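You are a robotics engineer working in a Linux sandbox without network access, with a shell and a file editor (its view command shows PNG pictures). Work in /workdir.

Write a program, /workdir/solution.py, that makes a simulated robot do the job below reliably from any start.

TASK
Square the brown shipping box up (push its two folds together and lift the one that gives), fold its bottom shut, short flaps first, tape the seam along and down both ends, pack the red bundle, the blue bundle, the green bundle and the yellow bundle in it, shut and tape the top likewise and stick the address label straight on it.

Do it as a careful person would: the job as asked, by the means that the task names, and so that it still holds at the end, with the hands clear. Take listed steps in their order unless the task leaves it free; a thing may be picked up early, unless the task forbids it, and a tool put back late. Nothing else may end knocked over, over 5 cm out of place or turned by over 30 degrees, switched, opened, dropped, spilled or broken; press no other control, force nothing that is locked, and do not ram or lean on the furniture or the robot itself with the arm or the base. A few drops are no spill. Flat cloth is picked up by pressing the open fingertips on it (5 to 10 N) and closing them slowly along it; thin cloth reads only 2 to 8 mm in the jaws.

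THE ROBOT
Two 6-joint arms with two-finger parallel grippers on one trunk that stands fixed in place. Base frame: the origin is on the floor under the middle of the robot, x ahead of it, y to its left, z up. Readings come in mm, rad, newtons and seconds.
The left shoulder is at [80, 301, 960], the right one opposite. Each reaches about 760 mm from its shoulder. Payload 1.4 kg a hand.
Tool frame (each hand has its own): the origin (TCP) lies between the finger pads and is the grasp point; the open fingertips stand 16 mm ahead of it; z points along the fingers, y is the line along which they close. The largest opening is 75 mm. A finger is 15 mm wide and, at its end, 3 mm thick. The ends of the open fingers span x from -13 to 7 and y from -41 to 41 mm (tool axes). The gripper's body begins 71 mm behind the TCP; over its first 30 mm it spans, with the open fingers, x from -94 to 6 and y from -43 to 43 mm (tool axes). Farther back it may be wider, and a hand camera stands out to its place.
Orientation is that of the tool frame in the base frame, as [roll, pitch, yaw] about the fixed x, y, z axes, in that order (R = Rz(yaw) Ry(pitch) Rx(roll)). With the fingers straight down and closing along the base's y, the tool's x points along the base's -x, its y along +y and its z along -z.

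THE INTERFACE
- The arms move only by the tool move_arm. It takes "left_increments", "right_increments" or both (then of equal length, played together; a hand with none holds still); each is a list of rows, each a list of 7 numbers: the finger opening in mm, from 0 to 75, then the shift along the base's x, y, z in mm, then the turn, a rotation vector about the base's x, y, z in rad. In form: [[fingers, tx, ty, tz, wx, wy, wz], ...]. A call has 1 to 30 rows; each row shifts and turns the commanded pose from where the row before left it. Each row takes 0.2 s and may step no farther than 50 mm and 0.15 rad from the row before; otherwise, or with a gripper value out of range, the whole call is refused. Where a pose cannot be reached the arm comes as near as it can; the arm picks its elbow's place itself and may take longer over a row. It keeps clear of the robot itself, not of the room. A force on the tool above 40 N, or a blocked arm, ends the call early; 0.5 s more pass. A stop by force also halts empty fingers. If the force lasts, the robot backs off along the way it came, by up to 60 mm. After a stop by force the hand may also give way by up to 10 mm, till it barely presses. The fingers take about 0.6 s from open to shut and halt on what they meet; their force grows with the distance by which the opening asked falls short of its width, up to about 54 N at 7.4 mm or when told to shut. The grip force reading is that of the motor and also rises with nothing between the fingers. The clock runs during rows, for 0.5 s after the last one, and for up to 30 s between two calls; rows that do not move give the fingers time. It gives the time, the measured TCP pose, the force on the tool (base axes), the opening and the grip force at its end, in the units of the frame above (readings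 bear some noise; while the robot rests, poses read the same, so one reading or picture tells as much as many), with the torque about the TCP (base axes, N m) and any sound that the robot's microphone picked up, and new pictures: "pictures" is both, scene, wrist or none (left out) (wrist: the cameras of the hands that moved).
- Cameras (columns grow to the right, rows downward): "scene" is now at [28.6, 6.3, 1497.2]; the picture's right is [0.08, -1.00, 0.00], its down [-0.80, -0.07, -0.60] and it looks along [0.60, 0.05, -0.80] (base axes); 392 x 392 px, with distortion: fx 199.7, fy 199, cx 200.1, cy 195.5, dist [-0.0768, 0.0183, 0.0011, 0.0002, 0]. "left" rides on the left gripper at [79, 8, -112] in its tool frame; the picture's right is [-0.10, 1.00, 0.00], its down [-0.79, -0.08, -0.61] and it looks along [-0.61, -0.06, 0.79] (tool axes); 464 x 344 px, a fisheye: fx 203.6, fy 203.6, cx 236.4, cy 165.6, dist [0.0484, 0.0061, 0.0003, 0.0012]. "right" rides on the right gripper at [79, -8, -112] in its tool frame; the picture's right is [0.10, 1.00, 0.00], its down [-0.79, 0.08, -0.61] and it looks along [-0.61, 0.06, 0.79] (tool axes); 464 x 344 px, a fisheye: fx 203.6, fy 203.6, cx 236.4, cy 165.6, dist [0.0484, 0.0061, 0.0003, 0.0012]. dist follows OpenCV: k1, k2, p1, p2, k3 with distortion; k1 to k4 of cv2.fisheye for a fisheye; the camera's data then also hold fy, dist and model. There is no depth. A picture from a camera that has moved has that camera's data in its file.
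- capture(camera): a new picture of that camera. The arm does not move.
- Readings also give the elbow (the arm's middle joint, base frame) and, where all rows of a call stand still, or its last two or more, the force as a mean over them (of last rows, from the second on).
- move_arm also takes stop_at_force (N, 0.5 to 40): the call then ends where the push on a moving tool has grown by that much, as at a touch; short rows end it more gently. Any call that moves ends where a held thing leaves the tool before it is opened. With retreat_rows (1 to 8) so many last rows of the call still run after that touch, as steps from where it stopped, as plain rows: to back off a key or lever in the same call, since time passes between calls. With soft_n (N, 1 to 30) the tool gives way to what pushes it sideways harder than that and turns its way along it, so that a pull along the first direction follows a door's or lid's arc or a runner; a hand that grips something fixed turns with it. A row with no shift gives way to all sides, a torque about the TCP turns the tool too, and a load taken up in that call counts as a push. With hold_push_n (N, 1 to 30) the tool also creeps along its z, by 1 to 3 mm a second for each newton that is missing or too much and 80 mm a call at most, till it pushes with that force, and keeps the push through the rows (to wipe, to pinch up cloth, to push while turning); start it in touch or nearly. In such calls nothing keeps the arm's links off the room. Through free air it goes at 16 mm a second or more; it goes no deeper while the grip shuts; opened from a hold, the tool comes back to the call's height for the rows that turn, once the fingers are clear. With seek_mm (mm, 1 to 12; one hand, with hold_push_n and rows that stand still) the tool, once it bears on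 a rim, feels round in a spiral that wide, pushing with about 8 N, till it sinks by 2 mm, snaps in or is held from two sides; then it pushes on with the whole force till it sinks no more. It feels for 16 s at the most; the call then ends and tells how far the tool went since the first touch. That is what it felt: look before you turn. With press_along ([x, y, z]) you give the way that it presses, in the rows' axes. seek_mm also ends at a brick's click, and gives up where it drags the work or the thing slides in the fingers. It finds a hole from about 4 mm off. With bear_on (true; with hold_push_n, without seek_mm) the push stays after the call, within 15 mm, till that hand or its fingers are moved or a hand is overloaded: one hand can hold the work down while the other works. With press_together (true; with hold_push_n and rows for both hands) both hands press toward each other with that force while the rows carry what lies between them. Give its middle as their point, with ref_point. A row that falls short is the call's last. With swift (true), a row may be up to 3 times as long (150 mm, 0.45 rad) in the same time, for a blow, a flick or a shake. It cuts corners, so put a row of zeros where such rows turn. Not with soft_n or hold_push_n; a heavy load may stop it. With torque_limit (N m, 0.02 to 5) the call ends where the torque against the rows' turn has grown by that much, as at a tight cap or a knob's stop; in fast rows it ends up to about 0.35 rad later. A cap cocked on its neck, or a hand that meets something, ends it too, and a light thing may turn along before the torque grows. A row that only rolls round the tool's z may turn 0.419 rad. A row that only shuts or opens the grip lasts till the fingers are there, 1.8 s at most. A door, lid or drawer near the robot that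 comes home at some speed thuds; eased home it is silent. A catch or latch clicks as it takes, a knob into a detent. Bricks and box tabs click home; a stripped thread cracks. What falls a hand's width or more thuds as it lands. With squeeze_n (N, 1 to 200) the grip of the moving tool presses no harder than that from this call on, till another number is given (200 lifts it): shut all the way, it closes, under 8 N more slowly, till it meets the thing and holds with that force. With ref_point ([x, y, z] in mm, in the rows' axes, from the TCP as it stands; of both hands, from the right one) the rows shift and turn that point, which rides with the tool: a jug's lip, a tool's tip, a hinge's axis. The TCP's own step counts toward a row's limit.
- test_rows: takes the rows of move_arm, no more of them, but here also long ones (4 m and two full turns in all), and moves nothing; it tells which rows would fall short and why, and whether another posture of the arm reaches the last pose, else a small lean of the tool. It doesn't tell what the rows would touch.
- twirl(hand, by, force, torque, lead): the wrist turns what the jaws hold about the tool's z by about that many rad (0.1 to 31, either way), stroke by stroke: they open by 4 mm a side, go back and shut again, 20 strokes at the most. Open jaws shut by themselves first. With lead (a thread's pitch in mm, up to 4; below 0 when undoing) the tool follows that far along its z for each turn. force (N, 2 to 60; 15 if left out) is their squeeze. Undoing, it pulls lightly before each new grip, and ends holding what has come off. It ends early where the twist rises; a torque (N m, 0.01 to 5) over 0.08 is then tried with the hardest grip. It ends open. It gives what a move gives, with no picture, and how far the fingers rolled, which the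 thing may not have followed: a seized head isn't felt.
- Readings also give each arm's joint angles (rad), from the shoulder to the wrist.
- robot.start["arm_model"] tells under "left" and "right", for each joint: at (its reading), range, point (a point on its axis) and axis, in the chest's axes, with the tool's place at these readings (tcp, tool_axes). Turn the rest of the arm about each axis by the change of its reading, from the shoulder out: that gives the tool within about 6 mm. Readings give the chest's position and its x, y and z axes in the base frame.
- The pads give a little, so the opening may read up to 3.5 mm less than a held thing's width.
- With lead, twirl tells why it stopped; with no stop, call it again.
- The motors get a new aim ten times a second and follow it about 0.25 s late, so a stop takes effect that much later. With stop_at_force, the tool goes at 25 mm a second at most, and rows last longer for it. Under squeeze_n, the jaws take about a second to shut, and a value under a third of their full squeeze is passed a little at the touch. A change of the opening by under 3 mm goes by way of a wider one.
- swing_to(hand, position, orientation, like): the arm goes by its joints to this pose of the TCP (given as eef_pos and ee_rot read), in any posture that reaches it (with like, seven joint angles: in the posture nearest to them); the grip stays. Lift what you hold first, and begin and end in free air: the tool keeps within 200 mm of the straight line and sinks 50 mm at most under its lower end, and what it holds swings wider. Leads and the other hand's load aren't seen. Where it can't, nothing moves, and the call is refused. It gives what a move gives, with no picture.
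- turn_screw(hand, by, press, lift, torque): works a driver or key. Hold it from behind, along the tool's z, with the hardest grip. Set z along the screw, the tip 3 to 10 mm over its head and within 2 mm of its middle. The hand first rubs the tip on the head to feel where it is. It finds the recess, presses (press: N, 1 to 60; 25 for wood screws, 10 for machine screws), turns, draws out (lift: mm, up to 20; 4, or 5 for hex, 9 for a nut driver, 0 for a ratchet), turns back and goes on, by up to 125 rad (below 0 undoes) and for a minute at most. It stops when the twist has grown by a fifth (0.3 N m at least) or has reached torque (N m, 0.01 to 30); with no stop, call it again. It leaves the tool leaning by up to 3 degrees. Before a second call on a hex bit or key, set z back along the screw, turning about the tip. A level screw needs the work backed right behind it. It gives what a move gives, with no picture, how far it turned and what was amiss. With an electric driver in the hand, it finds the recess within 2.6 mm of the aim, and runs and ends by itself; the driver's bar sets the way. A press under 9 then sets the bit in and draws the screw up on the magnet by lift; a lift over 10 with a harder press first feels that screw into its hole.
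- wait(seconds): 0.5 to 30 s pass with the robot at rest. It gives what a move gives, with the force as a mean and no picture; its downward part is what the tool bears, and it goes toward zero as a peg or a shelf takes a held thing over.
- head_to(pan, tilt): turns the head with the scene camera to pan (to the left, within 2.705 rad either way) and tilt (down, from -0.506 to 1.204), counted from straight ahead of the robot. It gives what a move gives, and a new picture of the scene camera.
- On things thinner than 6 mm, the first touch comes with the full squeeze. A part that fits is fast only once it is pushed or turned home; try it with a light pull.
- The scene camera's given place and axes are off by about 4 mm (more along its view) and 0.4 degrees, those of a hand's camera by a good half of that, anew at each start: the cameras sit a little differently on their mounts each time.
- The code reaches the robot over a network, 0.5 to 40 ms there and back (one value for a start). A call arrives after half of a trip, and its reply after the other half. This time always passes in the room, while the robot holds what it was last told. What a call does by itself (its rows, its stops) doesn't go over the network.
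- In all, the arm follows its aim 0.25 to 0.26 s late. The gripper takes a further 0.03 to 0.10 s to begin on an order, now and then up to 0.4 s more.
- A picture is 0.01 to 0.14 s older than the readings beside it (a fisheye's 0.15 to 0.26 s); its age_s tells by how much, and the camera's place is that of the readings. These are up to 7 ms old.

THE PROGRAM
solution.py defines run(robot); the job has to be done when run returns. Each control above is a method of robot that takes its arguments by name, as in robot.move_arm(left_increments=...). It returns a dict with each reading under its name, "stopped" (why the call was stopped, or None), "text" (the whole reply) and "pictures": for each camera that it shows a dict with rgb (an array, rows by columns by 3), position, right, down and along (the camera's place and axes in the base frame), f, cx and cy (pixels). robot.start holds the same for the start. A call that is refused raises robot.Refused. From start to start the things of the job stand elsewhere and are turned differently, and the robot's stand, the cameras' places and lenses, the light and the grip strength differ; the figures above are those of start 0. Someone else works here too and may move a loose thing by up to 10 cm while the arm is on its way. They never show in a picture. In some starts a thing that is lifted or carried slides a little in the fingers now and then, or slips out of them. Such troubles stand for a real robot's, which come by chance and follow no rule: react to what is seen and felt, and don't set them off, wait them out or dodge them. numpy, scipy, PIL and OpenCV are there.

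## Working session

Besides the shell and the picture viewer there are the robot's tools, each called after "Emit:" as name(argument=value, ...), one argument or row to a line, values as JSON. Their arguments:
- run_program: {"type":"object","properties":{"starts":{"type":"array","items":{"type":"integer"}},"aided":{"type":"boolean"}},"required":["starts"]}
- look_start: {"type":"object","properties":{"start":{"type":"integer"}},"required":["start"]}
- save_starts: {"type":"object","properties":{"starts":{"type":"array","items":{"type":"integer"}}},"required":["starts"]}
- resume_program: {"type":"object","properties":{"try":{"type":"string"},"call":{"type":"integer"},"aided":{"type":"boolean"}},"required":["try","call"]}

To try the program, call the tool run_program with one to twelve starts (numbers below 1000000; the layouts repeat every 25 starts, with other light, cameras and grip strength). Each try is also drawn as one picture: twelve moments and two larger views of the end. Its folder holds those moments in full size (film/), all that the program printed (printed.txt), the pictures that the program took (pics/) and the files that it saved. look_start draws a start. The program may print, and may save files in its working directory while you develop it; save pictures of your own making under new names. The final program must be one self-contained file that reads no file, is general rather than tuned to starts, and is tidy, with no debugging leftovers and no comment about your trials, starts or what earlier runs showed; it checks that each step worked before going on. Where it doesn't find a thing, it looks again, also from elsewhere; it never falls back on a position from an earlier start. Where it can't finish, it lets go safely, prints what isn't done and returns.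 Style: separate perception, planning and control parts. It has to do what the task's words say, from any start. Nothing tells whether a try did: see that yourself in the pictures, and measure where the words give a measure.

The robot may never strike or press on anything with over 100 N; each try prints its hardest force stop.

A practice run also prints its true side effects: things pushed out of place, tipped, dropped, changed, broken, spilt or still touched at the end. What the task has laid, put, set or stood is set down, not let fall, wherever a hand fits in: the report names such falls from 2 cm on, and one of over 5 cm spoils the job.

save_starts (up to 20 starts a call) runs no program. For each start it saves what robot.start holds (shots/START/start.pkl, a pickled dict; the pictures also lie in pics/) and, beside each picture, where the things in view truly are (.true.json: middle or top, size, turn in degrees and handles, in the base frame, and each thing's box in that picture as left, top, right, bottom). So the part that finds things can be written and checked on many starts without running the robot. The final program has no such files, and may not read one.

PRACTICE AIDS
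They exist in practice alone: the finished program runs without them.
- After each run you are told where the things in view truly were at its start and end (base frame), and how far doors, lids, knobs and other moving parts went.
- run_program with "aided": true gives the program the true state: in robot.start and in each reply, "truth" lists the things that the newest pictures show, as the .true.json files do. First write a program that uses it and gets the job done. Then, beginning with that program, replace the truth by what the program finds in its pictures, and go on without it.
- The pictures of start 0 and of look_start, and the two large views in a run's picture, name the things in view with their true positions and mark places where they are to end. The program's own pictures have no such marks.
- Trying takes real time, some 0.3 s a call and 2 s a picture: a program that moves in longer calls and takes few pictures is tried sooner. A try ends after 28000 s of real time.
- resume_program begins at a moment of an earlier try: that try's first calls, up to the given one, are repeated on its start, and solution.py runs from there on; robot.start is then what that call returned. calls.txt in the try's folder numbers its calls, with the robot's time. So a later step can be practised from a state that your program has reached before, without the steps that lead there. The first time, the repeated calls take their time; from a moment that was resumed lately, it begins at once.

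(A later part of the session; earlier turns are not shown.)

Emit:
run_program(
  starts=[175,176,177,178,179,180,181,182,183,184,185,188],
)

```text
start 175: the program ran to its end; ended at 1122 s after 678 calls; force stops 0; side effects: none; picture: runs/083_start175/film.png
truly, at the start (base frame, mm): red bundle middle [516.0, 282.0, 757.0], turned -23.0 degrees; brown shipping box inside top [465.0, 60.0, 828.0], turned -90.0 degrees; blue bundle middle [388.0, 471.0, 757.0], turned 88.0 degrees; green bundle middle [700.0, 239.0, 757.0], turned 84.0 degrees; yellow bundle middle [550.0, 419.0, 757.0], turned -30.0 degrees; address label middle [569.0, -488.0, 815.0], turned -80.0 degrees; brown shipping box back bottom flap middle [416.0, -110.0, 752.0], turned to 0.0 degrees (shut 90.0, open 0.0); brown shipping box front bottom flap middle [416.0, 60.0, 742.0], turned to 0.0 degrees (shut 90.0, open 0.0); brown shipping box back wall middle [510.0, -110.0, 752.0], turned to 178.0 degrees (shut 90.0, open 0.0); brown shipping box left bottom flap middle [420.0, 95.0, 749.0], turned to 0.0 degrees (shut 90.0, open 0.0); brown shipping box left wall middle [510.0, 95.0, 749.0], turned to 2.0 degrees (shut 90.0, open 0.0); brown shipping box back top flap middle [604.0, -110.0, 752.0], turned to 0.0 degrees (shut 90.0, open 0.0); blue tape gun middle [536.0, -290.0, 769.0], turned -5.0 degrees; brown shipping box front top flap middle [604.0, 60.0, 742.0], turned to 0.0 degrees (shut 90.0, open 0.0); brown shipping box left top flap middle [600.0, 95.0, 749.0], turned to 0.0 degrees (shut 90.0, open 0.0)
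truly, at the end (base frame, mm): brown shipping box middle [437.0, 4.0, 792.0], turned 180.0 degrees; red bundle middle [481.0, 133.0, 764.0], turned 2.0 degrees; brown shipping box inside top [437.0, 91.0, 748.0], turned 180.0 degrees; blue bundle middle [479.0, 60.0, 764.0], turned 2.0 degrees; green bundle middle [484.0, 133.0, 798.0], turned 1.0 degrees; yellow bundle middle [487.0, 58.0, 798.0], turned -1.0 degrees; address label middle [439.0, 48.0, 845.0], turned -90.0 degrees
truly, parts that move: brown shipping box back bottom flap turns from 90 (shut) to 0 (open) degrees: 0 at the start, 0 to 90.3 on the way, 90 at the end; brown shipping box front bottom flap turns from 90 (shut) to 0 (open) degrees: 0 at the start, 0 to 90.3 on the way, 90 at the end; brown shipping box back wall turns from 90 (shut) to 0 (open) degrees: 178 at the start, 45 to 178 on the way, 92.2 at the end; brown shipping box left bottom flap turns from 90 (shut) to 0 (open) degrees: 0 at the start, 0 to 153.6 on the way, 89.7 at the end; brown shipping box left wall turns from 90 (shut) to 0 (open) degrees: 2 at the start, 2 to 135 on the way, 87.8 at the end; brown shipping box back top flap turns from 90 (shut) to 0 (open) degrees: 0 at the start, -10.4 to 90.3 on the way, 90 at the end; brown shipping box front top flap turns from 90 (shut) to 0 (open) degrees: 0 at the start, -0.8 to 90.3 on the way, 89.8 at the end; brown shipping box left top flap turns from 90 (shut) to 0 (open) degrees: 0 at the start, -2.5 to 105.2 on the way, 89.7 at the end
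Trying again: the robot stopped a move (stopped in row 11 (left hand): the held thing left the tool; the commanded pose is now the measured one).
The box is packed, taped and labelled.

start 176: the program ran to its end; ended at 1296 s after 765 calls; force stops 0; side effects: none; picture: runs/083_start176/film.png
truly, at the start (base frame, mm): red bundle middle [452.0, 400.0, 757.0], turned 2.0 degrees; brown shipping box inside top [454.0, 226.0, 828.0], turned -91.0 degrees; blue bundle middle [502.0, 543.0, 757.0], turned 126.0 degrees; green bundle middle [739.0, 366.0, 757.0], turned -144.0 degrees; yellow bundle middle [625.0, 480.0, 757.0], turned 85.0 degrees; address label middle [511.0, -349.0, 815.0], turned -108.0 degrees; brown shipping box back bottom flap middle [402.0, 57.0, 752.0], turned to 0.0 degrees (shut 90.0, open 0.0); brown shipping box back wall middle [496.0, 55.0, 752.0], turned to 178.0 degrees (shut 90.0, open 0.0); brown shipping box front bottom flap middle [404.0, 227.0, 742.0], turned to 0.0 degrees (shut 90.0, open 0.0); brown shipping box left bottom flap middle [409.0, 262.0, 749.0], turned to 0.0 degrees (shut 90.0, open 0.0); brown shipping box back top flap middle [590.0, 54.0, 752.0], turned to 0.0 degrees (shut 90.0, open 0.0); brown shipping box left wall middle [499.0, 260.0, 749.0], turned to 2.0 degrees (shut 90.0, open 0.0); blue tape gun middle [565.0, -145.0, 769.0], turned -6.0 degrees
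truly, at the end (base frame, mm): brown shipping box middle [478.0, 4.0, 792.0], turned 179.0 degrees; red bundle middle [515.0, 134.0, 764.0], turned 0.0 degrees; brown shipping box inside top [479.0, 90.0, 748.0], turned 179.0 degrees; blue bundle middle [523.0, 62.0, 764.0], turned 2.0 degrees; green bundle middle [525.0, 135.0, 798.0], turned 180.0 degrees; yellow bundle middle [528.0, 61.0, 798.0], turned 1.0 degrees; address label middle [476.0, 47.0, 846.0], turned -91.0 degrees
truly, parts that move: brown shipping box back bottom flap turns from 90 (shut) to 0 (open) degrees: 0 at the start, -0.2 to 90.3 on the way, 90 at the end; brown shipping box back wall turns from 90 (shut) to 0 (open) degrees: 178 at the start, 45 to 178 on the way, 92.2 at the end; brown shipping box front bottom flap turns from 90 (shut) to 0 (open) degrees: 0 at the start, -0.1 to 90.3 on the way, 90 at the end; brown shipping box left bottom flap turns from 90 (shut) to 0 (open) degrees: 0 at the start, 0 to 154.6 on the way, 89.7 at the end; brown shipping box back top flap turns from 90 (shut) to 0 (open) degrees: 0 at the start, -10.6 to 90.3 on the way, 90 at the end; brown shipping box left wall turns from 90 (shut) to 0 (open) degrees: 2 at the start, 2 to 135 on the way, 87.8 at the end; brown shipping box left top flap turns from 90 (shut) to 0 (open) degrees: 0 at the start, -0.9 to 105.2 on the way, 89.7 at the end; brown shipping box front top flap turns from 90 (shut) to 0 (open) degrees: 0 at the start, -0.6 to 90.3 on the way, 89.9 at the end
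Trying again: the tape doesn't cover the whole seam.
Trying again: the tape doesn't cover the whole seam.
The box is packed, taped and labelled.

start 177: the program ran to its end; ended at 1195 s after 703 calls; force stops 0; side effects: none; picture: runs/083_start177/film.png
truly, at the start (base frame, mm): brown shipping box middle [435.0, 88.0, 742.0], turned -97.0 degrees; red bundle middle [523.0, 386.0, 757.0], turned -17.0 degrees; brown shipping box inside top [391.0, 93.0, 828.0], turned -97.0 degrees; blue bundle middle [322.0, 364.0, 757.0], turned 124.0 degrees; green bundle middle [534.0, 267.0, 757.0], turned 179.0 degrees; yellow bundle middle [424.0, 489.0, 757.0], turned 170.0 degrees; address label middle [500.0, -427.0, 815.0], turned -103.0 degrees; brown shipping box back bottom flap middle [322.0, -70.0, 752.0], turned to 0.0 degrees (shut 90.0, open 0.0); brown shipping box right bottom flap middle [322.0, -106.0, 745.0], turned to -0.0 degrees (shut 90.0, open 0.0); brown shipping box front bottom flap middle [342.0, 98.0, 742.0], turned to 0.0 degrees (shut 90.0, open 0.0); brown shipping box back wall middle [416.0, -81.0, 752.0], turned to 178.0 degrees (shut 90.0, open 0.0); brown shipping box left bottom flap middle [350.0, 133.0, 749.0], turned to 0.0 degrees (shut 90.0, open 0.0); brown shipping box left wall middle [439.0, 123.0, 749.0], turned to 2.0 degrees (shut 90.0, open 0.0); brown shipping box back top flap middle [509.0, -92.0, 752.0], turned to 0.0 degrees (shut 90.0, open 0.0); brown shipping box front top flap middle [528.0, 77.0, 742.0], turned to 0.0 degrees (shut 90.0, open 0.0); brown shipping box left top flap middle [528.0, 112.0, 749.0], turned to 0.0 degrees (shut 90.0, open 0.0)
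truly, at the end (base frame, mm): brown shipping box middle [436.0, 11.0, 792.0], turned 180.0 degrees; red bundle middle [477.0, 145.0, 764.0], turned 1.0 degrees; brown shipping box inside top [437.0, 97.0, 748.0], turned 180.0 degrees; blue bundle middle [475.0, 68.0, 764.0], turned -178.0 degrees; green bundle middle [474.0, 141.0, 798.0], turned -179.0 degrees; yellow bundle middle [487.0, 68.0, 798.0], turned -179.0 degrees; address label middle [435.0, 54.0, 845.0], turned -90.0 degrees; label feeder middle [524.0, -433.0, 777.0], turned -102.0 degrees; blue tape gun middle [435.0, -276.0, 769.0], turned -2.0 degrees
truly, parts that move: brown shipping box back bottom flap turns from 90 (shut) to 0 (open) degrees: 0 at the start, 0 to 90.3 on the way, 90 at the end; brown shipping box right bottom flap turns from 90 (shut) to 0 (open) degrees: -0 at the start, -0 to 152.4 on the way, 89.7 at the end; brown shipping box front bottom flap turns from 90 (shut) to 0 (open) degrees: 0 at the start, -3.3 to 90.3 on the way, 90 at the end; brown shipping box back wall turns from 90 (shut) to 0 (open) degrees: 178 at the start, 45 to 178 on the way, 92.2 at the end; brown shipping box left bottom flap turns from 90 (shut) to 0 (open) degrees: 0 at the start, 0 to 150.9 on the way, 89.7 at the end; brown shipping box left wall turns from 90 (shut) to 0 (open) degrees: 2 at the start, 2 to 135 on the way, 87.8 at the end; brown shipping box back top flap turns from 90 (shut) to 0 (open) degrees: 0 at the start, -10.3 to 90.3 on the way, 90 at the end; brown shipping box front top flap turns from 90 (shut) to 0 (open) degrees: 0 at the start, -1.4 to 90.3 on the way, 89.7 at the end
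Trying again: the robot stopped a move (stopped in row 8 (right hand): the arm was blocked; the commanded pose is now the measured one).
Trying again: the jaws shut to 40 mm on the tape gun.
The box is packed, taped and labelled.

start 178: the program ran to its end; ended at 1080 s after 648 calls; force stops 0; side effects: none; picture: runs/083_start178/film.png
truly, at the start (base frame, mm): red bundle middle [430.0, 460.0, 757.0], turned -5.0 degrees; brown shipping box inside top [406.0, 252.0, 828.0], turned -81.0 degrees; blue bundle middle [467.0, 596.0, 757.0], turned -151.0 degrees; green bundle middle [677.0, 374.0, 757.0], turned -30.0 degrees; yellow bundle middle [655.0, 596.0, 757.0], turned 137.0 degrees; address label middle [406.0, -342.0, 815.0], turned -115.0 degrees; brown shipping box back bottom flap middle [384.0, 77.0, 752.0], turned to 0.0 degrees (shut 90.0, open 0.0); brown shipping box back wall middle [477.0, 92.0, 752.0], turned to 178.0 degrees (shut 90.0, open 0.0); brown shipping box front bottom flap middle [357.0, 244.0, 742.0], turned to 0.0 degrees (shut 90.0, open 0.0); brown shipping box left bottom flap middle [355.0, 280.0, 749.0], turned to 0.0 degrees (shut 90.0, open 0.0); brown shipping box left wall middle [444.0, 294.0, 749.0], turned to 2.0 degrees (shut 90.0, open 0.0); brown shipping box back top flap middle [569.0, 107.0, 752.0], turned to 0.0 degrees (shut 90.0, open 0.0); blue tape gun middle [525.0, -123.0, 769.0], turned 8.0 degrees; brown shipping box left top flap middle [533.0, 309.0, 749.0], turned to 0.0 degrees (shut 90.0, open 0.0)
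truly, at the end (base frame, mm): brown shipping box middle [442.0, 10.0, 792.0], turned -180.0 degrees; red bundle middle [477.0, 140.0, 764.0], turned 2.0 degrees; brown shipping box inside top [441.0, 97.0, 748.0], turned -180.0 degrees; blue bundle middle [482.0, 67.0, 764.0], turned -178.0 degrees; green bundle middle [488.0, 139.0, 798.0], turned 2.0 degrees; yellow bundle middle [491.0, 71.0, 798.0], turned -178.0 degrees; address label middle [436.0, 52.0, 845.0], turned -91.0 degrees; label feeder middle [429.0, -353.0, 777.0], turned -115.0 degrees
truly, parts that move: brown shipping box back bottom flap turns from 90 (shut) to 0 (open) degrees: 0 at the start, -0.8 to 90.3 on the way, 90 at the end; brown shipping box back wall turns from 90 (shut) to 0 (open) degrees: 178 at the start, 45 to 178 on the way, 92.2 at the end; brown shipping box front bottom flap turns from 90 (shut) to 0 (open) degrees: 0 at the start, -1.4 to 90.3 on the way, 90 at the end; brown shipping box left bottom flap turns from 90 (shut) to 0 (open) degrees: 0 at the start, 0 to 152.6 on the way, 89.7 at the end; brown shipping box left wall turns from 90 (shut) to 0 (open) degrees: 2 at the start, 2 to 135 on the way, 87.8 at the end; brown shipping box back top flap turns from 90 (shut) to 0 (open) degrees: 0 at the start, -9.9 to 90.3 on the way, 90 at the end; brown shipping box left top flap turns from 90 (shut) to 0 (open) degrees: 0 at the start, -1.7 to 105.2 on the way, 89.7 at the end; brown shipping box front top flap turns from 90 (shut) to 0 (open) degrees: 0 at the start, -0.5 to 90.3 on the way, 89.7 at the end
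Trying again: the red bundle no longer lies between the jaws.
The box is packed, taped and labelled.

start 179: the program ran to its end; ended at 1206 s after 734 calls; force stops 0; side effects: none; picture: runs/083_start179/film.png
truly, at the start (base frame, mm): red bundle middle [454.0, 350.0, 757.0], turned 14.0 degrees; brown shipping box inside top [445.0, 159.0, 828.0], turned -88.0 degrees; blue bundle middle [510.0, 534.0, 757.0], turned 108.0 degrees; green bundle middle [744.0, 361.0, 757.0], turned 179.0 degrees; yellow bundle middle [689.0, 492.0, 757.0], turned -36.0 degrees; address label middle [548.0, -399.0, 815.0], turned -100.0 degrees; brown shipping box back bottom flap middle [403.0, -13.0, 752.0], turned to 0.0 degrees (shut 90.0, open 0.0); brown shipping box front bottom flap middle [396.0, 157.0, 742.0], turned to 0.0 degrees (shut 90.0, open 0.0); brown shipping box back wall middle [496.0, -9.0, 752.0], turned to 178.0 degrees (shut 90.0, open 0.0); brown shipping box left bottom flap middle [398.0, 192.0, 749.0], turned to 0.0 degrees (shut 90.0, open 0.0); brown shipping box left wall middle [488.0, 195.0, 749.0], turned to 2.0 degrees (shut 90.0, open 0.0); brown shipping box back top flap middle [590.0, -6.0, 752.0], turned to 0.0 degrees (shut 90.0, open 0.0); blue tape gun middle [571.0, -214.0, 769.0], turned -1.0 degrees; brown shipping box left top flap middle [578.0, 199.0, 749.0], turned to 0.0 degrees (shut 90.0, open 0.0)
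truly, at the end (base frame, mm): brown shipping box middle [481.0, 10.0, 792.0], turned 180.0 degrees; red bundle middle [525.0, 143.0, 764.0], turned 1.0 degrees; brown shipping box inside top [481.0, 97.0, 748.0], turned 180.0 degrees; blue bundle middle [520.0, 69.0, 764.0], turned -179.0 degrees; green bundle middle [528.0, 142.0, 798.0], turned -178.0 degrees; yellow bundle middle [531.0, 69.0, 798.0], turned 2.0 degrees; address label middle [476.0, 55.0, 845.0], turned -91.0 degrees
truly, parts that move: brown shipping box back bottom flap turns from 90 (shut) to 0 (open) degrees: 0 at the start, 0 to 90.3 on the way, 90 at the end; brown shipping box front bottom flap turns from 90 (shut) to 0 (open) degrees: 0 at the start, -1.7 to 90.3 on the way, 90 at the end; brown shipping box back wall turns from 90 (shut) to 0 (open) degrees: 178 at the start, 45 to 178 on the way, 92.2 at the end; brown shipping box left bottom flap turns from 90 (shut) to 0 (open) degrees: 0 at the start, 0 to 152.1 on the way, 89.7 at the end; brown shipping box left wall turns from 90 (shut) to 0 (open) degrees: 2 at the start, 2 to 135 on the way, 87.8 at the end; brown shipping box back top flap turns from 90 (shut) to 0 (open) degrees: 0 at the start, -10.2 to 90.3 on the way, 90 at the end; brown shipping box left top flap turns from 90 (shut) to 0 (open) degrees: 0 at the start, 0 to 105.2 on the way, 89.7 at the end; brown shipping box front top flap turns from 90 (shut) to 0 (open) degrees: 0 at the start, -1 to 90.3 on the way, 89.9 at the end
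Trying again: the tape gun slid in the jaws.
Trying again: the robot stopped a move (stopped in row 6 (left hand): the held thing left the tool; the commanded pose is now the measured one).
The box is packed, taped and labelled.

start 180: the program ran to its end; ended at 1124 s after 677 calls; force stops 0; side effects: none; picture: runs/083_start180/film.png
truly, at the start (base frame, mm): brown shipping box middle [345.0, 127.0, 742.0], turned -87.0 degrees; red bundle middle [381.0, 362.0, 757.0], turned 18.0 degrees; brown shipping box inside top [300.0, 124.0, 828.0], turned -87.0 degrees; blue bundle middle [339.0, 519.0, 757.0], turned 68.0 degrees; green bundle middle [563.0, 322.0, 757.0], turned -127.0 degrees; yellow bundle middle [517.0, 492.0, 757.0], turned -91.0 degrees; address label middle [290.0, -396.0, 815.0], turned -84.0 degrees; label feeder middle [316.0, -393.0, 777.0], turned -84.0 degrees; blue tape gun middle [421.0, -229.0, 769.0], turned 7.0 degrees; brown shipping box left bottom flap middle [253.0, 157.0, 749.0], turned to 0.0 degrees (shut 90.0, open 0.0); brown shipping box left wall middle [343.0, 162.0, 749.0], turned to 2.0 degrees (shut 90.0, open 0.0); brown shipping box right bottom flap middle [266.0, -83.0, 745.0], turned to -0.0 degrees (shut 90.0, open 0.0); brown shipping box right wall middle [356.0, -78.0, 745.0], turned to 2.0 degrees (shut 90.0, open 0.0); brown shipping box front bottom flap middle [251.0, 121.0, 742.0], turned to 0.0 degrees (shut 90.0, open 0.0); brown shipping box back bottom flap middle [260.0, -48.0, 752.0], turned to 0.0 degrees (shut 90.0, open 0.0); brown shipping box back wall middle [354.0, -43.0, 752.0], turned to 178.0 degrees (shut 90.0, open 0.0)
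truly, at the end (base frame, mm): brown shipping box middle [441.0, 2.0, 792.0], turned 179.0 degrees; red bundle middle [489.0, 131.0, 764.0], turned 1.0 degrees; brown shipping box inside top [442.0, 89.0, 748.0], turned 179.0 degrees; blue bundle middle [490.0, 59.0, 764.0], turned 2.0 degrees; green bundle middle [486.0, 134.0, 798.0], turned -179.0 degrees; yellow bundle middle [492.0, 56.0, 798.0], turned -179.0 degrees; address label middle [441.0, 48.0, 845.0], turned -90.0 degrees; label feeder middle [316.0, -393.0, 777.0], turned -84.0 degrees
truly, parts that move: brown shipping box left bottom flap turns from 90 (shut) to 0 (open) degrees: 0 at the start, 0 to 155.9 on the way, 89.7 at the end; brown shipping box left wall turns from 90 (shut) to 0 (open) degrees: 2 at the start, 2 to 135 on the way, 87.8 at the end; brown shipping box right bottom flap turns from 90 (shut) to 0 (open) degrees: -0 at the start, -0 to 148.7 on the way, 89.7 at the end; brown shipping box right wall turns from 90 (shut) to 0 (open) degrees: 2 at the start, 2 to 135 on the way, 87.8 at the end; brown shipping box front bottom flap turns from 90 (shut) to 0 (open) degrees: 0 at the start, -0.3 to 90.3 on the way, 90 at the end; brown shipping box back bottom flap turns from 90 (shut) to 0 (open) degrees: 0 at the start, 0 to 90.3 on the way, 90 at the end; brown shipping box back wall turns from 90 (shut) to 0 (open) degrees: 178 at the start, 45 to 178 on the way, 92.2 at the end; brown shipping box left top flap turns from 90 (shut) to 0 (open) degrees: 0 at the start, -3.5 to 105.2 on the way, 89.7 at the end
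The box is packed, taped and labelled.

start 181: the program ran to its end; ended at 1255 s after 709 calls; force stops 0; side effects: none; picture: runs/083_start181/film.png
truly, at the start (base frame, mm): red bundle middle [571.0, 227.0, 757.0], turned -179.0 degrees; brown shipping box inside top [415.0, 60.0, 828.0], turned -90.0 degrees; blue bundle middle [379.0, 372.0, 757.0], turned 169.0 degrees; green bundle middle [566.0, 431.0, 757.0], turned 16.0 degrees; yellow bundle middle [589.0, 305.0, 757.0], turned 177.0 degrees; address label middle [435.0, -470.0, 815.0], turned -90.0 degrees; brown shipping box back bottom flap middle [366.0, -110.0, 752.0], turned to 0.0 degrees (shut 90.0, open 0.0); brown shipping box left bottom flap middle [370.0, 95.0, 749.0], turned to 0.0 degrees (shut 90.0, open 0.0); brown shipping box front bottom flap middle [366.0, 60.0, 742.0], turned to 0.0 degrees (shut 90.0, open 0.0); brown shipping box back wall middle [460.0, -110.0, 752.0], turned to 178.0 degrees (shut 90.0, open 0.0); brown shipping box left wall middle [460.0, 95.0, 749.0], turned to 2.0 degrees (shut 90.0, open 0.0); brown shipping box back top flap middle [554.0, -110.0, 752.0], turned to 0.0 degrees (shut 90.0, open 0.0); brown shipping box left top flap middle [550.0, 95.0, 749.0], turned to 0.0 degrees (shut 90.0, open 0.0); brown shipping box front top flap middle [554.0, 60.0, 742.0], turned to 0.0 degrees (shut 90.0, open 0.0); blue tape gun middle [473.0, -326.0, 769.0], turned 2.0 degrees
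truly, at the end (base frame, mm): brown shipping box middle [440.0, 6.0, 792.0], turned 179.0 degrees; red bundle middle [472.0, 137.0, 764.0], turned -178.0 degrees; brown shipping box inside top [441.0, 93.0, 748.0], turned 179.0 degrees; blue bundle middle [480.0, 67.0, 764.0], turned -179.0 degrees; green bundle middle [487.0, 140.0, 798.0], turned 2.0 degrees; yellow bundle middle [491.0, 64.0, 798.0], turned -179.0 degrees; address label middle [440.0, 53.0, 845.0], turned -90.0 degrees; label feeder middle [461.0, -470.0, 777.0], turned -90.0 degrees
truly, parts that move: brown shipping box back bottom flap turns from 90 (shut) to 0 (open) degrees: 0 at the start, 0 to 90.3 on the way, 90 at the end; brown shipping box left bottom flap turns from 90 (shut) to 0 (open) degrees: 0 at the start, 0 to 153.6 on the way, 89.7 at the end; brown shipping box front bottom flap turns from 90 (shut) to 0 (open) degrees: 0 at the start, -0.9 to 90.3 on the way, 90 at the end; brown shipping box back wall turns from 90 (shut) to 0 (open) degrees: 178 at the start, 45 to 178 on the way, 92.2 at the end; brown shipping box left wall turns from 90 (shut) to 0 (open) degrees: 2 at the start, 2 to 135 on the way, 87.8 at the end; brown shipping box back top flap turns from 90 (shut) to 0 (open) degrees: 0 at the start, -9.9 to 90.3 on the way, 90 at the end; brown shipping box left top flap turns from 90 (shut) to 0 (open) degrees: 0 at the start, -3.5 to 105.2 on the way, 89.7 at the end; brown shipping box front top flap turns from 90 (shut) to 0 (open) degrees: 0 at the start, -0.5 to 90.3 on the way, 90 at the end
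Trying again: the tape doesn't cover the whole seam.
The box is packed, taped and labelled.

start 182: the program ran to its end; ended at 1021 s after 592 calls; force stops 0; side effects: none; picture: runs/083_start182/film.png
truly, at the start (base frame, mm): red bundle middle [385.0, 399.0, 757.0], turned 132.0 degrees; brown shipping box inside top [335.0, 173.0, 828.0], turned -95.0 degrees; blue bundle middle [354.0, 515.0, 757.0], turned 179.0 degrees; green bundle middle [553.0, 409.0, 757.0], turned 147.0 degrees; yellow bundle middle [568.0, 540.0, 757.0], turned -28.0 degrees; address label middle [324.0, -383.0, 815.0], turned -86.0 degrees; brown shipping box back bottom flap middle [270.0, 8.0, 752.0], turned to 0.0 degrees (shut 90.0, open 0.0); brown shipping box back wall middle [363.0, -1.0, 752.0], turned to 178.0 degrees (shut 90.0, open 0.0); brown shipping box front bottom flap middle [286.0, 177.0, 742.0], turned to 0.0 degrees (shut 90.0, open 0.0); brown shipping box back top flap middle [456.0, -10.0, 752.0], turned to 0.0 degrees (shut 90.0, open 0.0); brown shipping box left bottom flap middle [293.0, 212.0, 749.0], turned to 0.0 degrees (shut 90.0, open 0.0); brown shipping box left wall middle [383.0, 203.0, 749.0], turned to 2.0 degrees (shut 90.0, open 0.0); blue tape gun middle [402.0, -191.0, 769.0], turned -9.0 degrees; brown shipping box front top flap middle [473.0, 160.0, 742.0], turned to 0.0 degrees (shut 90.0, open 0.0); brown shipping box left top flap middle [472.0, 195.0, 749.0], turned to 0.0 degrees (shut 90.0, open 0.0); label feeder middle [350.0, -381.0, 777.0], turned -86.0 degrees
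truly, at the end (base frame, mm): brown shipping box middle [446.0, 4.0, 792.0], turned 180.0 degrees; red bundle middle [480.0, 135.0, 764.0], turned -178.0 degrees; brown shipping box inside top [446.0, 91.0, 748.0], turned 180.0 degrees; blue bundle middle [483.0, 64.0, 764.0], turned -178.0 degrees; green bundle middle [493.0, 136.0, 798.0], turned -179.0 degrees; yellow bundle middle [496.0, 63.0, 798.0], turned 2.0 degrees; address label middle [444.0, 49.0, 846.0], turned -90.0 degrees; label feeder middle [350.0, -381.0, 777.0], turned -86.0 degrees
truly, parts that move: brown shipping box back bottom flap turns from 90 (shut) to 0 (open) degrees: 0 at the start, 0 to 90.3 on the way, 90 at the end; brown shipping box back wall turns from 90 (shut) to 0 (open) degrees: 178 at the start, 45 to 178 on the way, 92.2 at the end; brown shipping box front bottom flap turns from 90 (shut) to 0 (open) degrees: 0 at the start, -3.4 to 90.3 on the way, 90 at the end; brown shipping box back top flap turns from 90 (shut) to 0 (open) degrees: 0 at the start, -10.5 to 90.3 on the way, 90 at the end; brown shipping box left bottom flap turns from 90 (shut) to 0 (open) degrees: 0 at the start, 0 to 152 on the way, 89.7 at the end; brown shipping box left wall turns from 90 (shut) to 0 (open) degrees: 2 at the start, 2 to 135 on the way, 87.8 at the end; brown shipping box front top flap turns from 90 (shut) to 0 (open) degrees: 0 at the start, -1.5 to 90.3 on the way, 89.8 at the end; brown shipping box left top flap turns from 90 (shut) to 0 (open) degrees: 0 at the start, -0.4 to 105.2 on the way, 89.7 at the end
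The box is packed, taped and labelled.

start 183: the program ran to its end; ended at 1085 s after 663 calls; force stops 0; side effects: none; picture: runs/083_start183/film.png
truly, at the start (base frame, mm): brown shipping box middle [441.0, 46.0, 742.0], turned -63.0 degrees; red bundle middle [370.0, 320.0, 757.0], turned 34.0 degrees; brown shipping box inside top [402.0, 25.0, 828.0], turned -63.0 degrees; blue bundle middle [444.0, 486.0, 757.0], turned -174.0 degrees; green bundle middle [591.0, 252.0, 757.0], turned 143.0 degrees; yellow bundle middle [657.0, 386.0, 757.0], turned 25.0 degrees; address label middle [402.0, -512.0, 815.0], turned -74.0 degrees; brown shipping box left bottom flap middle [345.0, 36.0, 749.0], turned to 0.0 degrees (shut 90.0, open 0.0); brown shipping box front bottom flap middle [358.0, 3.0, 742.0], turned to 0.0 degrees (shut 90.0, open 0.0); brown shipping box left wall middle [425.0, 77.0, 749.0], turned to 2.0 degrees (shut 90.0, open 0.0); brown shipping box back bottom flap middle [436.0, -148.0, 752.0], turned to 0.0 degrees (shut 90.0, open 0.0); brown shipping box back wall middle [519.0, -105.0, 752.0], turned to 178.0 degrees (shut 90.0, open 0.0); brown shipping box left top flap middle [505.0, 118.0, 749.0], turned to 0.0 degrees (shut 90.0, open 0.0); brown shipping box front top flap middle [525.0, 89.0, 742.0], turned to 0.0 degrees (shut 90.0, open 0.0); brown shipping box back top flap middle [602.0, -62.0, 752.0], turned to 0.0 degrees (shut 90.0, open 0.0); blue tape gun middle [500.0, -320.0, 769.0], turned 4.0 degrees
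truly, at the end (base frame, mm): brown shipping box middle [453.0, 8.0, 792.0], turned 179.0 degrees; red bundle middle [493.0, 137.0, 764.0], turned 1.0 degrees; brown shipping box inside top [455.0, 94.0, 748.0], turned 179.0 degrees; blue bundle middle [489.0, 66.0, 764.0], turned -180.0 degrees; green bundle middle [502.0, 137.0, 798.0], turned -179.0 degrees; yellow bundle middle [502.0, 63.0, 798.0], turned -2.0 degrees; address label middle [455.0, 55.0, 845.0], turned -89.0 degrees; label feeder middle [427.0, -505.0, 777.0], turned -74.0 degrees
truly, parts that move: brown shipping box left bottom flap turns from 90 (shut) to 0 (open) degrees: 0 at the start, 0 to 153.3 on the way, 89.7 at the end; brown shipping box front bottom flap turns from 90 (shut) to 0 (open) degrees: 0 at the start, -1.7 to 90.3 on the way, 90 at the end; brown shipping box left wall turns from 90 (shut) to 0 (open) degrees: 2 at the start, 2 to 135 on the way, 87.8 at the end; brown shipping box back bottom flap turns from 90 (shut) to 0 (open) degrees: 0 at the start, 0 to 90.3 on the way, 90 at the end; brown shipping box back wall turns from 90 (shut) to 0 (open) degrees: 178 at the start, 45 to 178 on the way, 92.2 at the end; brown shipping box left top flap turns from 90 (shut) to 0 (open) degrees: 0 at the start, -2.3 to 105.2 on the way, 89.8 at the end; brown shipping box front top flap turns from 90 (shut) to 0 (open) degrees: 0 at the start, -1.2 to 90.3 on the way, 90 at the end; brown shipping box back top flap turns from 90 (shut) to 0 (open) degrees: 0 at the start, -10.4 to 90.3 on the way, 90 at the end
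The box is packed, taped and labelled.

start 184: the program ran to its end; ended at 1133 s after 674 calls; force stops 0; side effects: none; picture: runs/083_start184/film.png
truly, at the start (base frame, mm): brown shipping box middle [472.0, 145.0, 742.0], turned -74.0 degrees; red bundle middle [683.0, 198.0, 757.0], turned 96.0 degrees; brown shipping box inside top [429.0, 133.0, 828.0], turned -74.0 degrees; blue bundle middle [477.0, 403.0, 757.0], turned 95.0 degrees; green bundle middle [574.0, 369.0, 757.0], turned 115.0 degrees; yellow bundle middle [718.0, 472.0, 757.0], turned 119.0 degrees; address label middle [557.0, -465.0, 815.0], turned -98.0 degrees; brown shipping box back bottom flap middle [427.0, -44.0, 752.0], turned to 0.0 degrees (shut 90.0, open 0.0); brown shipping box front bottom flap middle [381.0, 119.0, 742.0], turned to 0.0 degrees (shut 90.0, open 0.0); brown shipping box left bottom flap middle [376.0, 154.0, 749.0], turned to 0.0 degrees (shut 90.0, open 0.0); brown shipping box back wall middle [517.0, -19.0, 752.0], turned to 178.0 degrees (shut 90.0, open 0.0); brown shipping box left wall middle [462.0, 178.0, 749.0], turned to 2.0 degrees (shut 90.0, open 0.0); brown shipping box back top flap middle [608.0, 6.0, 752.0], turned to 0.0 degrees (shut 90.0, open 0.0); blue tape gun middle [578.0, -251.0, 769.0], turned 12.0 degrees; brown shipping box left top flap middle [549.0, 203.0, 749.0], turned to 0.0 degrees (shut 90.0, open 0.0)
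truly, at the end (base frame, mm): brown shipping box middle [438.0, 12.0, 792.0], turned 180.0 degrees; red bundle middle [476.0, 145.0, 764.0], turned -179.0 degrees; brown shipping box inside top [438.0, 98.0, 748.0], turned 180.0 degrees; blue bundle middle [482.0, 70.0, 764.0], turned 1.0 degrees; green bundle middle [486.0, 144.0, 798.0], turned -179.0 degrees; yellow bundle middle [487.0, 74.0, 798.0], turned 180.0 degrees; address label middle [433.0, 61.0, 845.0], turned -88.0 degrees
truly, parts that move: brown shipping box back bottom flap turns from 90 (shut) to 0 (open) degrees: 0 at the start, -0.2 to 90.3 on the way, 90 at the end; brown shipping box front bottom flap turns from 90 (shut) to 0 (open) degrees: 0 at the start, -0.6 to 90.3 on the way, 90 at the end; brown shipping box left bottom flap turns from 90 (shut) to 0 (open) degrees: 0 at the start, 0 to 153 on the way, 89.7 at the end; brown shipping box back wall turns from 90 (shut) to 0 (open) degrees: 178 at the start, 45 to 178 on the way, 92.2 at the end; brown shipping box left wall turns from 90 (shut) to 0 (open) degrees: 2 at the start, 2 to 135 on the way, 87.8 at the end; brown shipping box back top flap turns from 90 (shut) to 0 (open) degrees: 0 at the start, -10.1 to 90.3 on the way, 90 at the end; brown shipping box left top flap turns from 90 (shut) to 0 (open) degrees: 0 at the start, -1.5 to 105.2 on the way, 89.7 at the end; brown shipping box front top flap turns from 90 (shut) to 0 (open) degrees: 0 at the start, -0.4 to 90.3 on the way, 90 at the end
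The box is packed, taped and labelled.

start 185: the program ran to its end; ended at 1069 s after 651 calls; force stops 0; side effects: none; picture: runs/083_start185/film.png
truly, at the start (base frame, mm): red bundle middle [490.0, 344.0, 757.0], turned -180.0 degrees; brown shipping box inside top [417.0, 156.0, 828.0], turned -91.0 degrees; blue bundle middle [501.0, 522.0, 757.0], turned 48.0 degrees; green bundle middle [676.0, 424.0, 757.0], turned -177.0 degrees; yellow bundle middle [659.0, 504.0, 757.0], turned 171.0 degrees; address label middle [416.0, -378.0, 815.0], turned -126.0 degrees; brown shipping box back bottom flap middle [365.0, -13.0, 752.0], turned to 0.0 degrees (shut 90.0, open 0.0); brown shipping box back wall middle [459.0, -14.0, 752.0], turned to 178.0 degrees (shut 90.0, open 0.0); brown shipping box front bottom flap middle [367.0, 157.0, 742.0], turned to 0.0 degrees (shut 90.0, open 0.0); brown shipping box left bottom flap middle [372.0, 192.0, 749.0], turned to 0.0 degrees (shut 90.0, open 0.0); brown shipping box left wall middle [462.0, 191.0, 749.0], turned to 2.0 degrees (shut 90.0, open 0.0); brown shipping box back top flap middle [553.0, -15.0, 752.0], turned to 0.0 degrees (shut 90.0, open 0.0); brown shipping box left top flap middle [552.0, 190.0, 749.0], turned to 0.0 degrees (shut 90.0, open 0.0); blue tape gun middle [538.0, -222.0, 769.0], turned -1.0 degrees
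truly, at the end (base frame, mm): brown shipping box middle [448.0, 8.0, 792.0], turned 180.0 degrees; red bundle middle [488.0, 139.0, 764.0], turned -179.0 degrees; brown shipping box inside top [448.0, 95.0, 748.0], turned 180.0 degrees; blue bundle middle [494.0, 68.0, 764.0], turned 2.0 degrees; green bundle middle [495.0, 139.0, 798.0], turned -180.0 degrees; yellow bundle middle [498.0, 65.0, 798.0], turned -179.0 degrees; address label middle [454.0, 51.0, 845.0], turned -92.0 degrees; label feeder middle [437.0, -393.0, 777.0], turned -126.0 degrees
truly, parts that move: brown shipping box back bottom flap turns from 90 (shut) to 0 (open) degrees: 0 at the start, -0.2 to 90.3 on the way, 90 at the end; brown shipping box back wall turns from 90 (shut) to 0 (open) degrees: 178 at the start, 45 to 178 on the way, 92.2 at the end; brown shipping box front bottom flap turns from 90 (shut) to 0 (open) degrees: 0 at the start, 0 to 90.3 on the way, 90 at the end; brown shipping box left bottom flap turns from 90 (shut) to 0 (open) degrees: 0 at the start, 0 to 151.9 on the way, 89.7 at the end; brown shipping box left wall turns from 90 (shut) to 0 (open) degrees: 2 at the start, 2 to 135 on the way, 87.8 at the end; brown shipping box back top flap turns from 90 (shut) to 0 (open) degrees: 0 at the start, -9.8 to 90.3 on the way, 90 at the end; brown shipping box left top flap turns from 90 (shut) to 0 (open) degrees: 0 at the start, -1.1 to 105.2 on the way, 89.7 at the end; brown shipping box front top flap turns from 90 (shut) to 0 (open) degrees: 0 at the start, -0.7 to 90.3 on the way, 89.7 at the end
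The box is packed, taped and labelled.

start 188: the program ran to its end; ended at 1046 s after 632 calls; force stops 0; side effects: none; picture: runs/083_start188/film.png
truly, at the start (base frame, mm): red bundle middle [352.0, 441.0, 757.0], turned -106.0 degrees; brown shipping box inside top [433.0, 191.0, 828.0], turned -86.0 degrees; blue bundle middle [434.0, 594.0, 757.0], turned 23.0 degrees; green bundle middle [673.0, 406.0, 757.0], turned -27.0 degrees; yellow bundle middle [629.0, 528.0, 757.0], turned 4.0 degrees; address label middle [398.0, -340.0, 815.0], turned -84.0 degrees; brown shipping box back bottom flap middle [397.0, 17.0, 752.0], turned to 0.0 degrees (shut 90.0, open 0.0); brown shipping box front bottom flap middle [384.0, 187.0, 742.0], turned to 0.0 degrees (shut 90.0, open 0.0); brown shipping box back wall middle [490.0, 24.0, 752.0], turned to 178.0 degrees (shut 90.0, open 0.0); brown shipping box left bottom flap middle [385.0, 222.0, 749.0], turned to 0.0 degrees (shut 90.0, open 0.0); blue tape gun middle [462.0, -167.0, 769.0], turned -6.0 degrees; brown shipping box left wall middle [475.0, 229.0, 749.0], turned to 2.0 degrees (shut 90.0, open 0.0); brown shipping box back top flap middle [584.0, 31.0, 752.0], turned to 0.0 degrees (shut 90.0, open 0.0); brown shipping box left top flap middle [565.0, 236.0, 749.0], turned to 0.0 degrees (shut 90.0, open 0.0); label feeder middle [424.0, -337.0, 777.0], turned -84.0 degrees
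truly, at the end (base frame, mm): brown shipping box middle [451.0, 3.0, 792.0], turned 179.0 degrees; red bundle middle [482.0, 134.0, 764.0], turned -178.0 degrees; brown shipping box inside top [452.0, 90.0, 748.0], turned 179.0 degrees; blue bundle middle [494.0, 64.0, 764.0], turned 1.0 degrees; green bundle middle [497.0, 135.0, 798.0], turned 0.0 degrees; yellow bundle middle [501.0, 65.0, 798.0], turned 1.0 degrees; address label middle [454.0, 47.0, 845.0], turned -90.0 degrees; label feeder middle [424.0, -337.0, 777.0], turned -84.0 degrees
truly, parts that move: brown shipping box back bottom flap turns from 90 (shut) to 0 (open) degrees: 0 at the start, 0 to 90.3 on the way, 90 at the end; brown shipping box front bottom flap turns from 90 (shut) to 0 (open) degrees: 0 at the start, 0 to 90.3 on the way, 90 at the end; brown shipping box back wall turns from 90 (shut) to 0 (open) degrees: 178 at the start, 45 to 178 on the way, 92.2 at the end; brown shipping box left bottom flap turns from 90 (shut) to 0 (open) degrees: 0 at the start, 0 to 154.5 on the way, 89.7 at the end; brown shipping box left wall turns from 90 (shut) to 0 (open) degrees: 2 at the start, 2 to 135 on the way, 87.8 at the end; brown shipping box back top flap turns from 90 (shut) to 0 (open) degrees: 0 at the start, -10.2 to 90.3 on the way, 90 at the end; brown shipping box left top flap turns from 90 (shut) to 0 (open) degrees: 0 at the start, -0.9 to 105.2 on the way, 89.7 at the end; brown shipping box front top flap turns from 90 (shut) to 0 (open) degrees: 0 at the start, -0.6 to 90.3 on the way, 89.8 at the end
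Trying again: the fingers came down on top of the blue bundle.
The box is packed, taped and labelled.
```

```bash
cd /workdir && cp solution.py bak/solution_083.py; cat pp.py; ls runs/083_start176; ls runs/083_start176/pics | grep png | tr '\n' ' '; echo; grep -n "def tape" -A28 src/c3_eyes.py; head -3 runs/083_start176/calls.txt; grep -n -i -E "rip|snap" runs/083_start176/calls.txt | head
```

```text
# pp.py RUN cols scale files.. : montage of saved pictures of a plain run (scene cropped)
exec(open('/workdir/dev.py').read())
import json
d=rundir(sys.argv[1]); ims=[]
for pat in sys.argv[4:]:
    for f in sorted(glob.glob(f'{d}/{pat}')):
        im=cv2.imread(f)[...,::-1].copy()
        if im.shape[0]==im.shape[1]:
            s=im.shape[0]/392; im=cv2.resize(im[int(105*s):int(255*s),int(95*s):int(297*s)],(464,344),interpolation=cv2.INTER_CUBIC)
        else: im=im[::-1,::-1].copy()
        cv2.putText(im,f.split('/')[-1],(4,14),0,.5,(255,255,0)); ims.append(im)
save('a',grid(ims,int(sys.argv[2])),float(sys.argv[3]))
calls.txt
film
film.png
pics
printed.txt
solution.py
000_left.png 000_right.png 000_scene.png 002_scene.png 004_scene.png 008_left.png 009_right.png 012_left.png 013_right.png 017_left.png 018_right.png 022_left.png 023_right.png 027_left.png 028_right.png 031_left.png 032_right.png 036_scene.png 037_scene.png 039_scene.png 040_scene.png 043_scene.png 045_right.png 065_scene.png 066_scene.png 068_scene.png 070_left.png 077_left.png 090_scene.png 091_scene.png 093_scene.png 106_scene.png 107_scene.png 109_scene.png 121_scene.png 130_scene.png 132_scene.png 133_scene.png 135_scene.png 145_scene.png 146_scene.png 147_scene.png 148_scene.png 151_scene.png 160_scene.png 161_scene.png 162_scene.png 164_scene.png 172_scene.png 174_scene.png 188_scene.png 189_scene.png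 191_scene.png 196_scene.png 199_scene.png 203_scene.png 204_scene.png 205_scene.png 206_scene.png 207_scene.png 208_scene.png 209_scene.png 211_scene.png 213_right.png 229_scene.png 231_scene.png 233_scene.png 235_right.png 241_scene.png 243_scene.png 246_scene.png 247_scene.png 249_right.png 284_scene.png 285_scene.png 286_scene.png 287_scene.png 289_scene.png 291_right.png 308_scene.png 309_scene.png 311_scene.png 318_scene.png 320_scene.png 329_scene.png 330_scene.png 332_scene.png 342_scene.png 344_scene.png 345_scene.png 347_scene.png 348_scene.png 350_left.png 359_scene.png 361_scene.png 363_left.png 370_left.png 374_scene.png 384_left.png 386_scene.png 387_scene.png 389_scene.png 391_left.png 396_left.png 400_scene.png 411_left.png 413_scene.png 414_scene.png 415_scene.png 417_scene.png 419_left.png 427_left.png 436_scene.png 437_scene.png 439_scene.png 441_left.png 443_scene.png 445_left.png 451_left.png 455_scene.png 463_left.png 465_scene.png 466_scene.png 467_scene.png 469_scene.png 471_left.png 478_left.png 486_scene.png 487_scene.png 489_scene.png 491_left.png 499_left.png 503_scene.png 513_left.png 514_scene.png 516_scene.png 527_scene.png 528_scene.png 530_scene.png 537_scene.png 539_scene.png 546_scene.png 548_scene.png 560_scene.png 561_scene.png 563_scene.png 569_scene.png 572_scene.png 576_scene.png 577_scene.png 578_scene.png 579_scene.png 580_scene.png 581_scene.png 582_scene.png 584_scene.png 586_right.png 602_scene.png 604_scene.png 606_scene.png 608_right.png 615_scene.png 617_scene.png 620_scene.png 621_scene.png 623_right.png 654_scene.png 655_scene.png 658_scene.png 659_scene.png 660_scene.png 661_scene.png 663_scene.png 665_right.png 673_scene.png 675_scene.png 679_scene.png 680_scene.png 682_right.png 714_scene.png 715_scene.png 718_scene.png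 719_scene.png 720_scene.png 721_scene.png 723_scene.png 732_scene.png 733_scene.png 735_scene.png 737_scene.png 739_right.png 747_scene.png 749_right.png 751_scene.png 768_scene.png 769_scene.png 770_scene.png 771_scene.png 772_scene.png 774_scene.png 776_right.png 791_scene.png 793_right.png 
122:    def tape(view, box):
123-        """Where tape shows over the seam: at points from the lid's far end on, and last on the near wall."""
124-        seam = np.vstack([lattice(np.arange(110, -111, -10), [0], [0]),
125-                          lattice([-box.LENGTH / 2], [0], (-14, -24, -34))])
126-        points = apply(box.foot @ box.lid, seam[:, None] + np.outer((-6, 6, -65, -50, 50, 65), EY))
127-        red, green, _ = np.moveaxis(view.sample(points, view.balanced), -1, 0) + 1
128-        redder = (red / green)[:, :2].min(1) / np.median((red / green)[:, 2:], axis=1)
129-        return np.r_[redder[:-3] > 1.12, redder[-3:].mean() > 1.035]        # seen at a slant, it looks pale
130-
131-    def label_taken(self, views):
132-        """Whether the feeder's top shows dark where the label lay."""
133-        points = apply(self.scene.frame("feeder"), lattice(range(-10, 51, 10), range(-25, 26, 10), [0]))[None]
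134-        return sum(np.sum(np.sign(view.sample(points).mean(-1) - 0.85 * np.median(view.rgb[view.clear > 0]))
135-                          * view.sample(points, view.clear)) for view in views) <= 0
136-
137-    @staticmethod
138-    def label(views, guess):
139-        """The label's frame, if it shows near the guess."""
140-        sighting = Sighting(views, lambda: [LABEL], guess)
141-        return sighting.place if sighting.worth > 0.5 else None
142-
143-    def shear(self, views, guesses):
144-        """Fit the box with the angle between its walls left open, from the best of some guessed boxes."""
145-        def fit(box):
146-            return Sighting(views, lambda angle: sheared(angle).parts, box.foot, others, [box.shear], [4])
147-
148-        def sheared(angle):
149-            return guesses[0].changed(shear=np.clip(angle, Carton.FLAT, Carton.OVERBENT))
150-
1 4.2 s move_arm
2 5.3 s head_to
3 6.3 s wait
```

View /workdir/runs/083_start176/film.png

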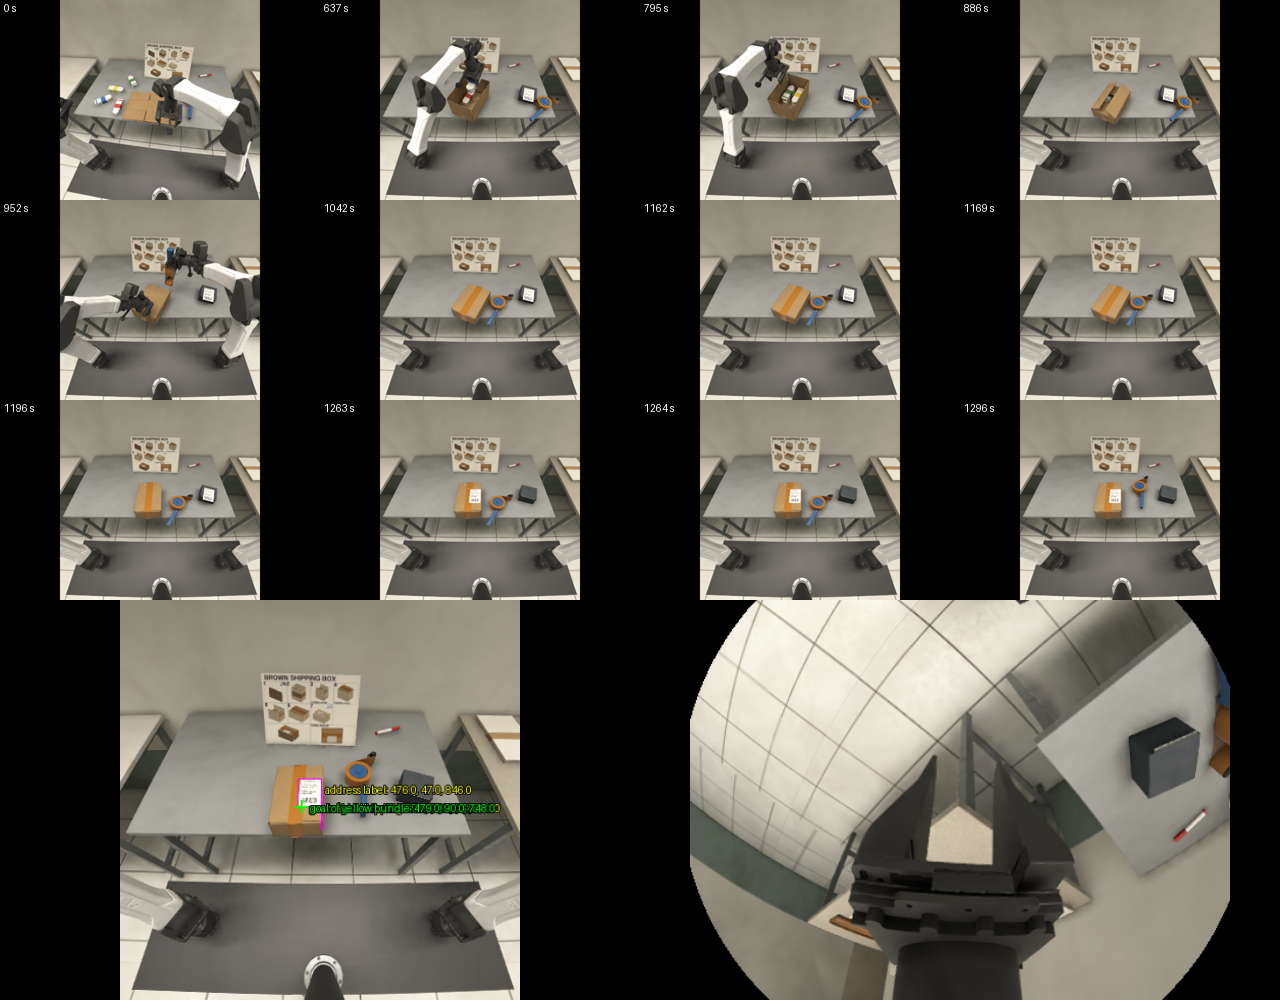

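```bash
cd /workdir && cat > tmp/z.py <<'E'
import cv2,sys,numpy as np
ims=[]
for a in sys.argv[1:]:
    run,n=a.split(':'); im=cv2.imread(f'/workdir/runs/{run}/pics/{n}_scene.png'); s=im.shape[0]/392
    im=cv2.resize(im[int(150*s):int(255*s),int(135*s):int(240*s)],(420,420),interpolation=cv2.INTER_CUBIC)
    cv2.putText(im,a,(4,14),0,.5,(0,255,255)); ims.append(im)
while len(ims)%4: ims.append(ims[0]*0)
cv2.imwrite('/workdir/tmp/a.png',np.vstack([np.hstack(ims[i:i+4]) for i in range(0,len(ims),4)]))
E
ls runs/083_start181/pics | grep png | tr '\n' ' ' | sed 's/.png//g'; python3 tmp/z.py 083_start176:285 083_start176:655 083_start176:659 083_start176:715 083_start176:719 083_start176:732 083_start176:791 083_start176:344
```

```text
000_left 000_right 000_scene 002_scene 004_scene 008_left 009_right 012_left 013_right 017_left 018_right 022_left 023_right 027_left 028_right 031_left 032_right 035_scene 036_scene 038_scene 039_scene 042_scene 044_right 061_scene 062_scene 064_scene 066_left 075_left 087_scene 088_scene 090_scene 092_left 097_left 111_scene 112_scene 114_scene 116_left 124_left 137_scene 138_scene 140_scene 151_scene 160_scene 162_scene 163_scene 165_scene 174_scene 175_scene 176_scene 177_scene 179_scene 187_scene 188_scene 189_scene 191_scene 199_scene 201_scene 214_scene 215_scene 217_scene 223_scene 226_scene 230_scene 231_scene 232_scene 233_scene 235_scene 237_right 247_scene 249_scene 254_scene 255_scene 257_right 292_scene 293_scene 294_scene 295_scene 297_scene 299_right 314_scene 315_scene 317_scene 324_scene 326_scene 335_scene 336_scene 338_scene 347_scene 349_scene 350_scene 352_scene 353_scene 355_left 364_scene 366_scene 368_scene 370_left 376_left 380_scene 391_left 393_scene 394_scene 396_scene 398_left 406_left 410_scene 420_left 422_scene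 423_scene 425_scene 427_left 435_left 439_scene 450_left 452_scene 453_scene 455_scene 457_left 463_left 467_scene 478_left 479_scene 481_scene 492_scene 493_scene 495_scene 503_scene 505_scene 511_scene 513_scene 524_scene 525_scene 527_scene 533_scene 536_scene 540_scene 541_scene 542_scene 543_scene 545_scene 547_right 557_scene 559_scene 563_scene 564_scene 566_right 601_scene 602_scene 605_scene 606_scene 607_scene 608_scene 610_scene 612_right 622_scene 624_scene 629_scene 630_scene 632_right 665_scene 666_scene 667_scene 668_scene 670_scene 679_scene 680_scene 682_scene 684_scene 686_right 694_scene 696_right 698_scene 717_scene 718_scene 719_scene 720_scene 721_scene 723_scene 725_right 739_scene 741_right 
```

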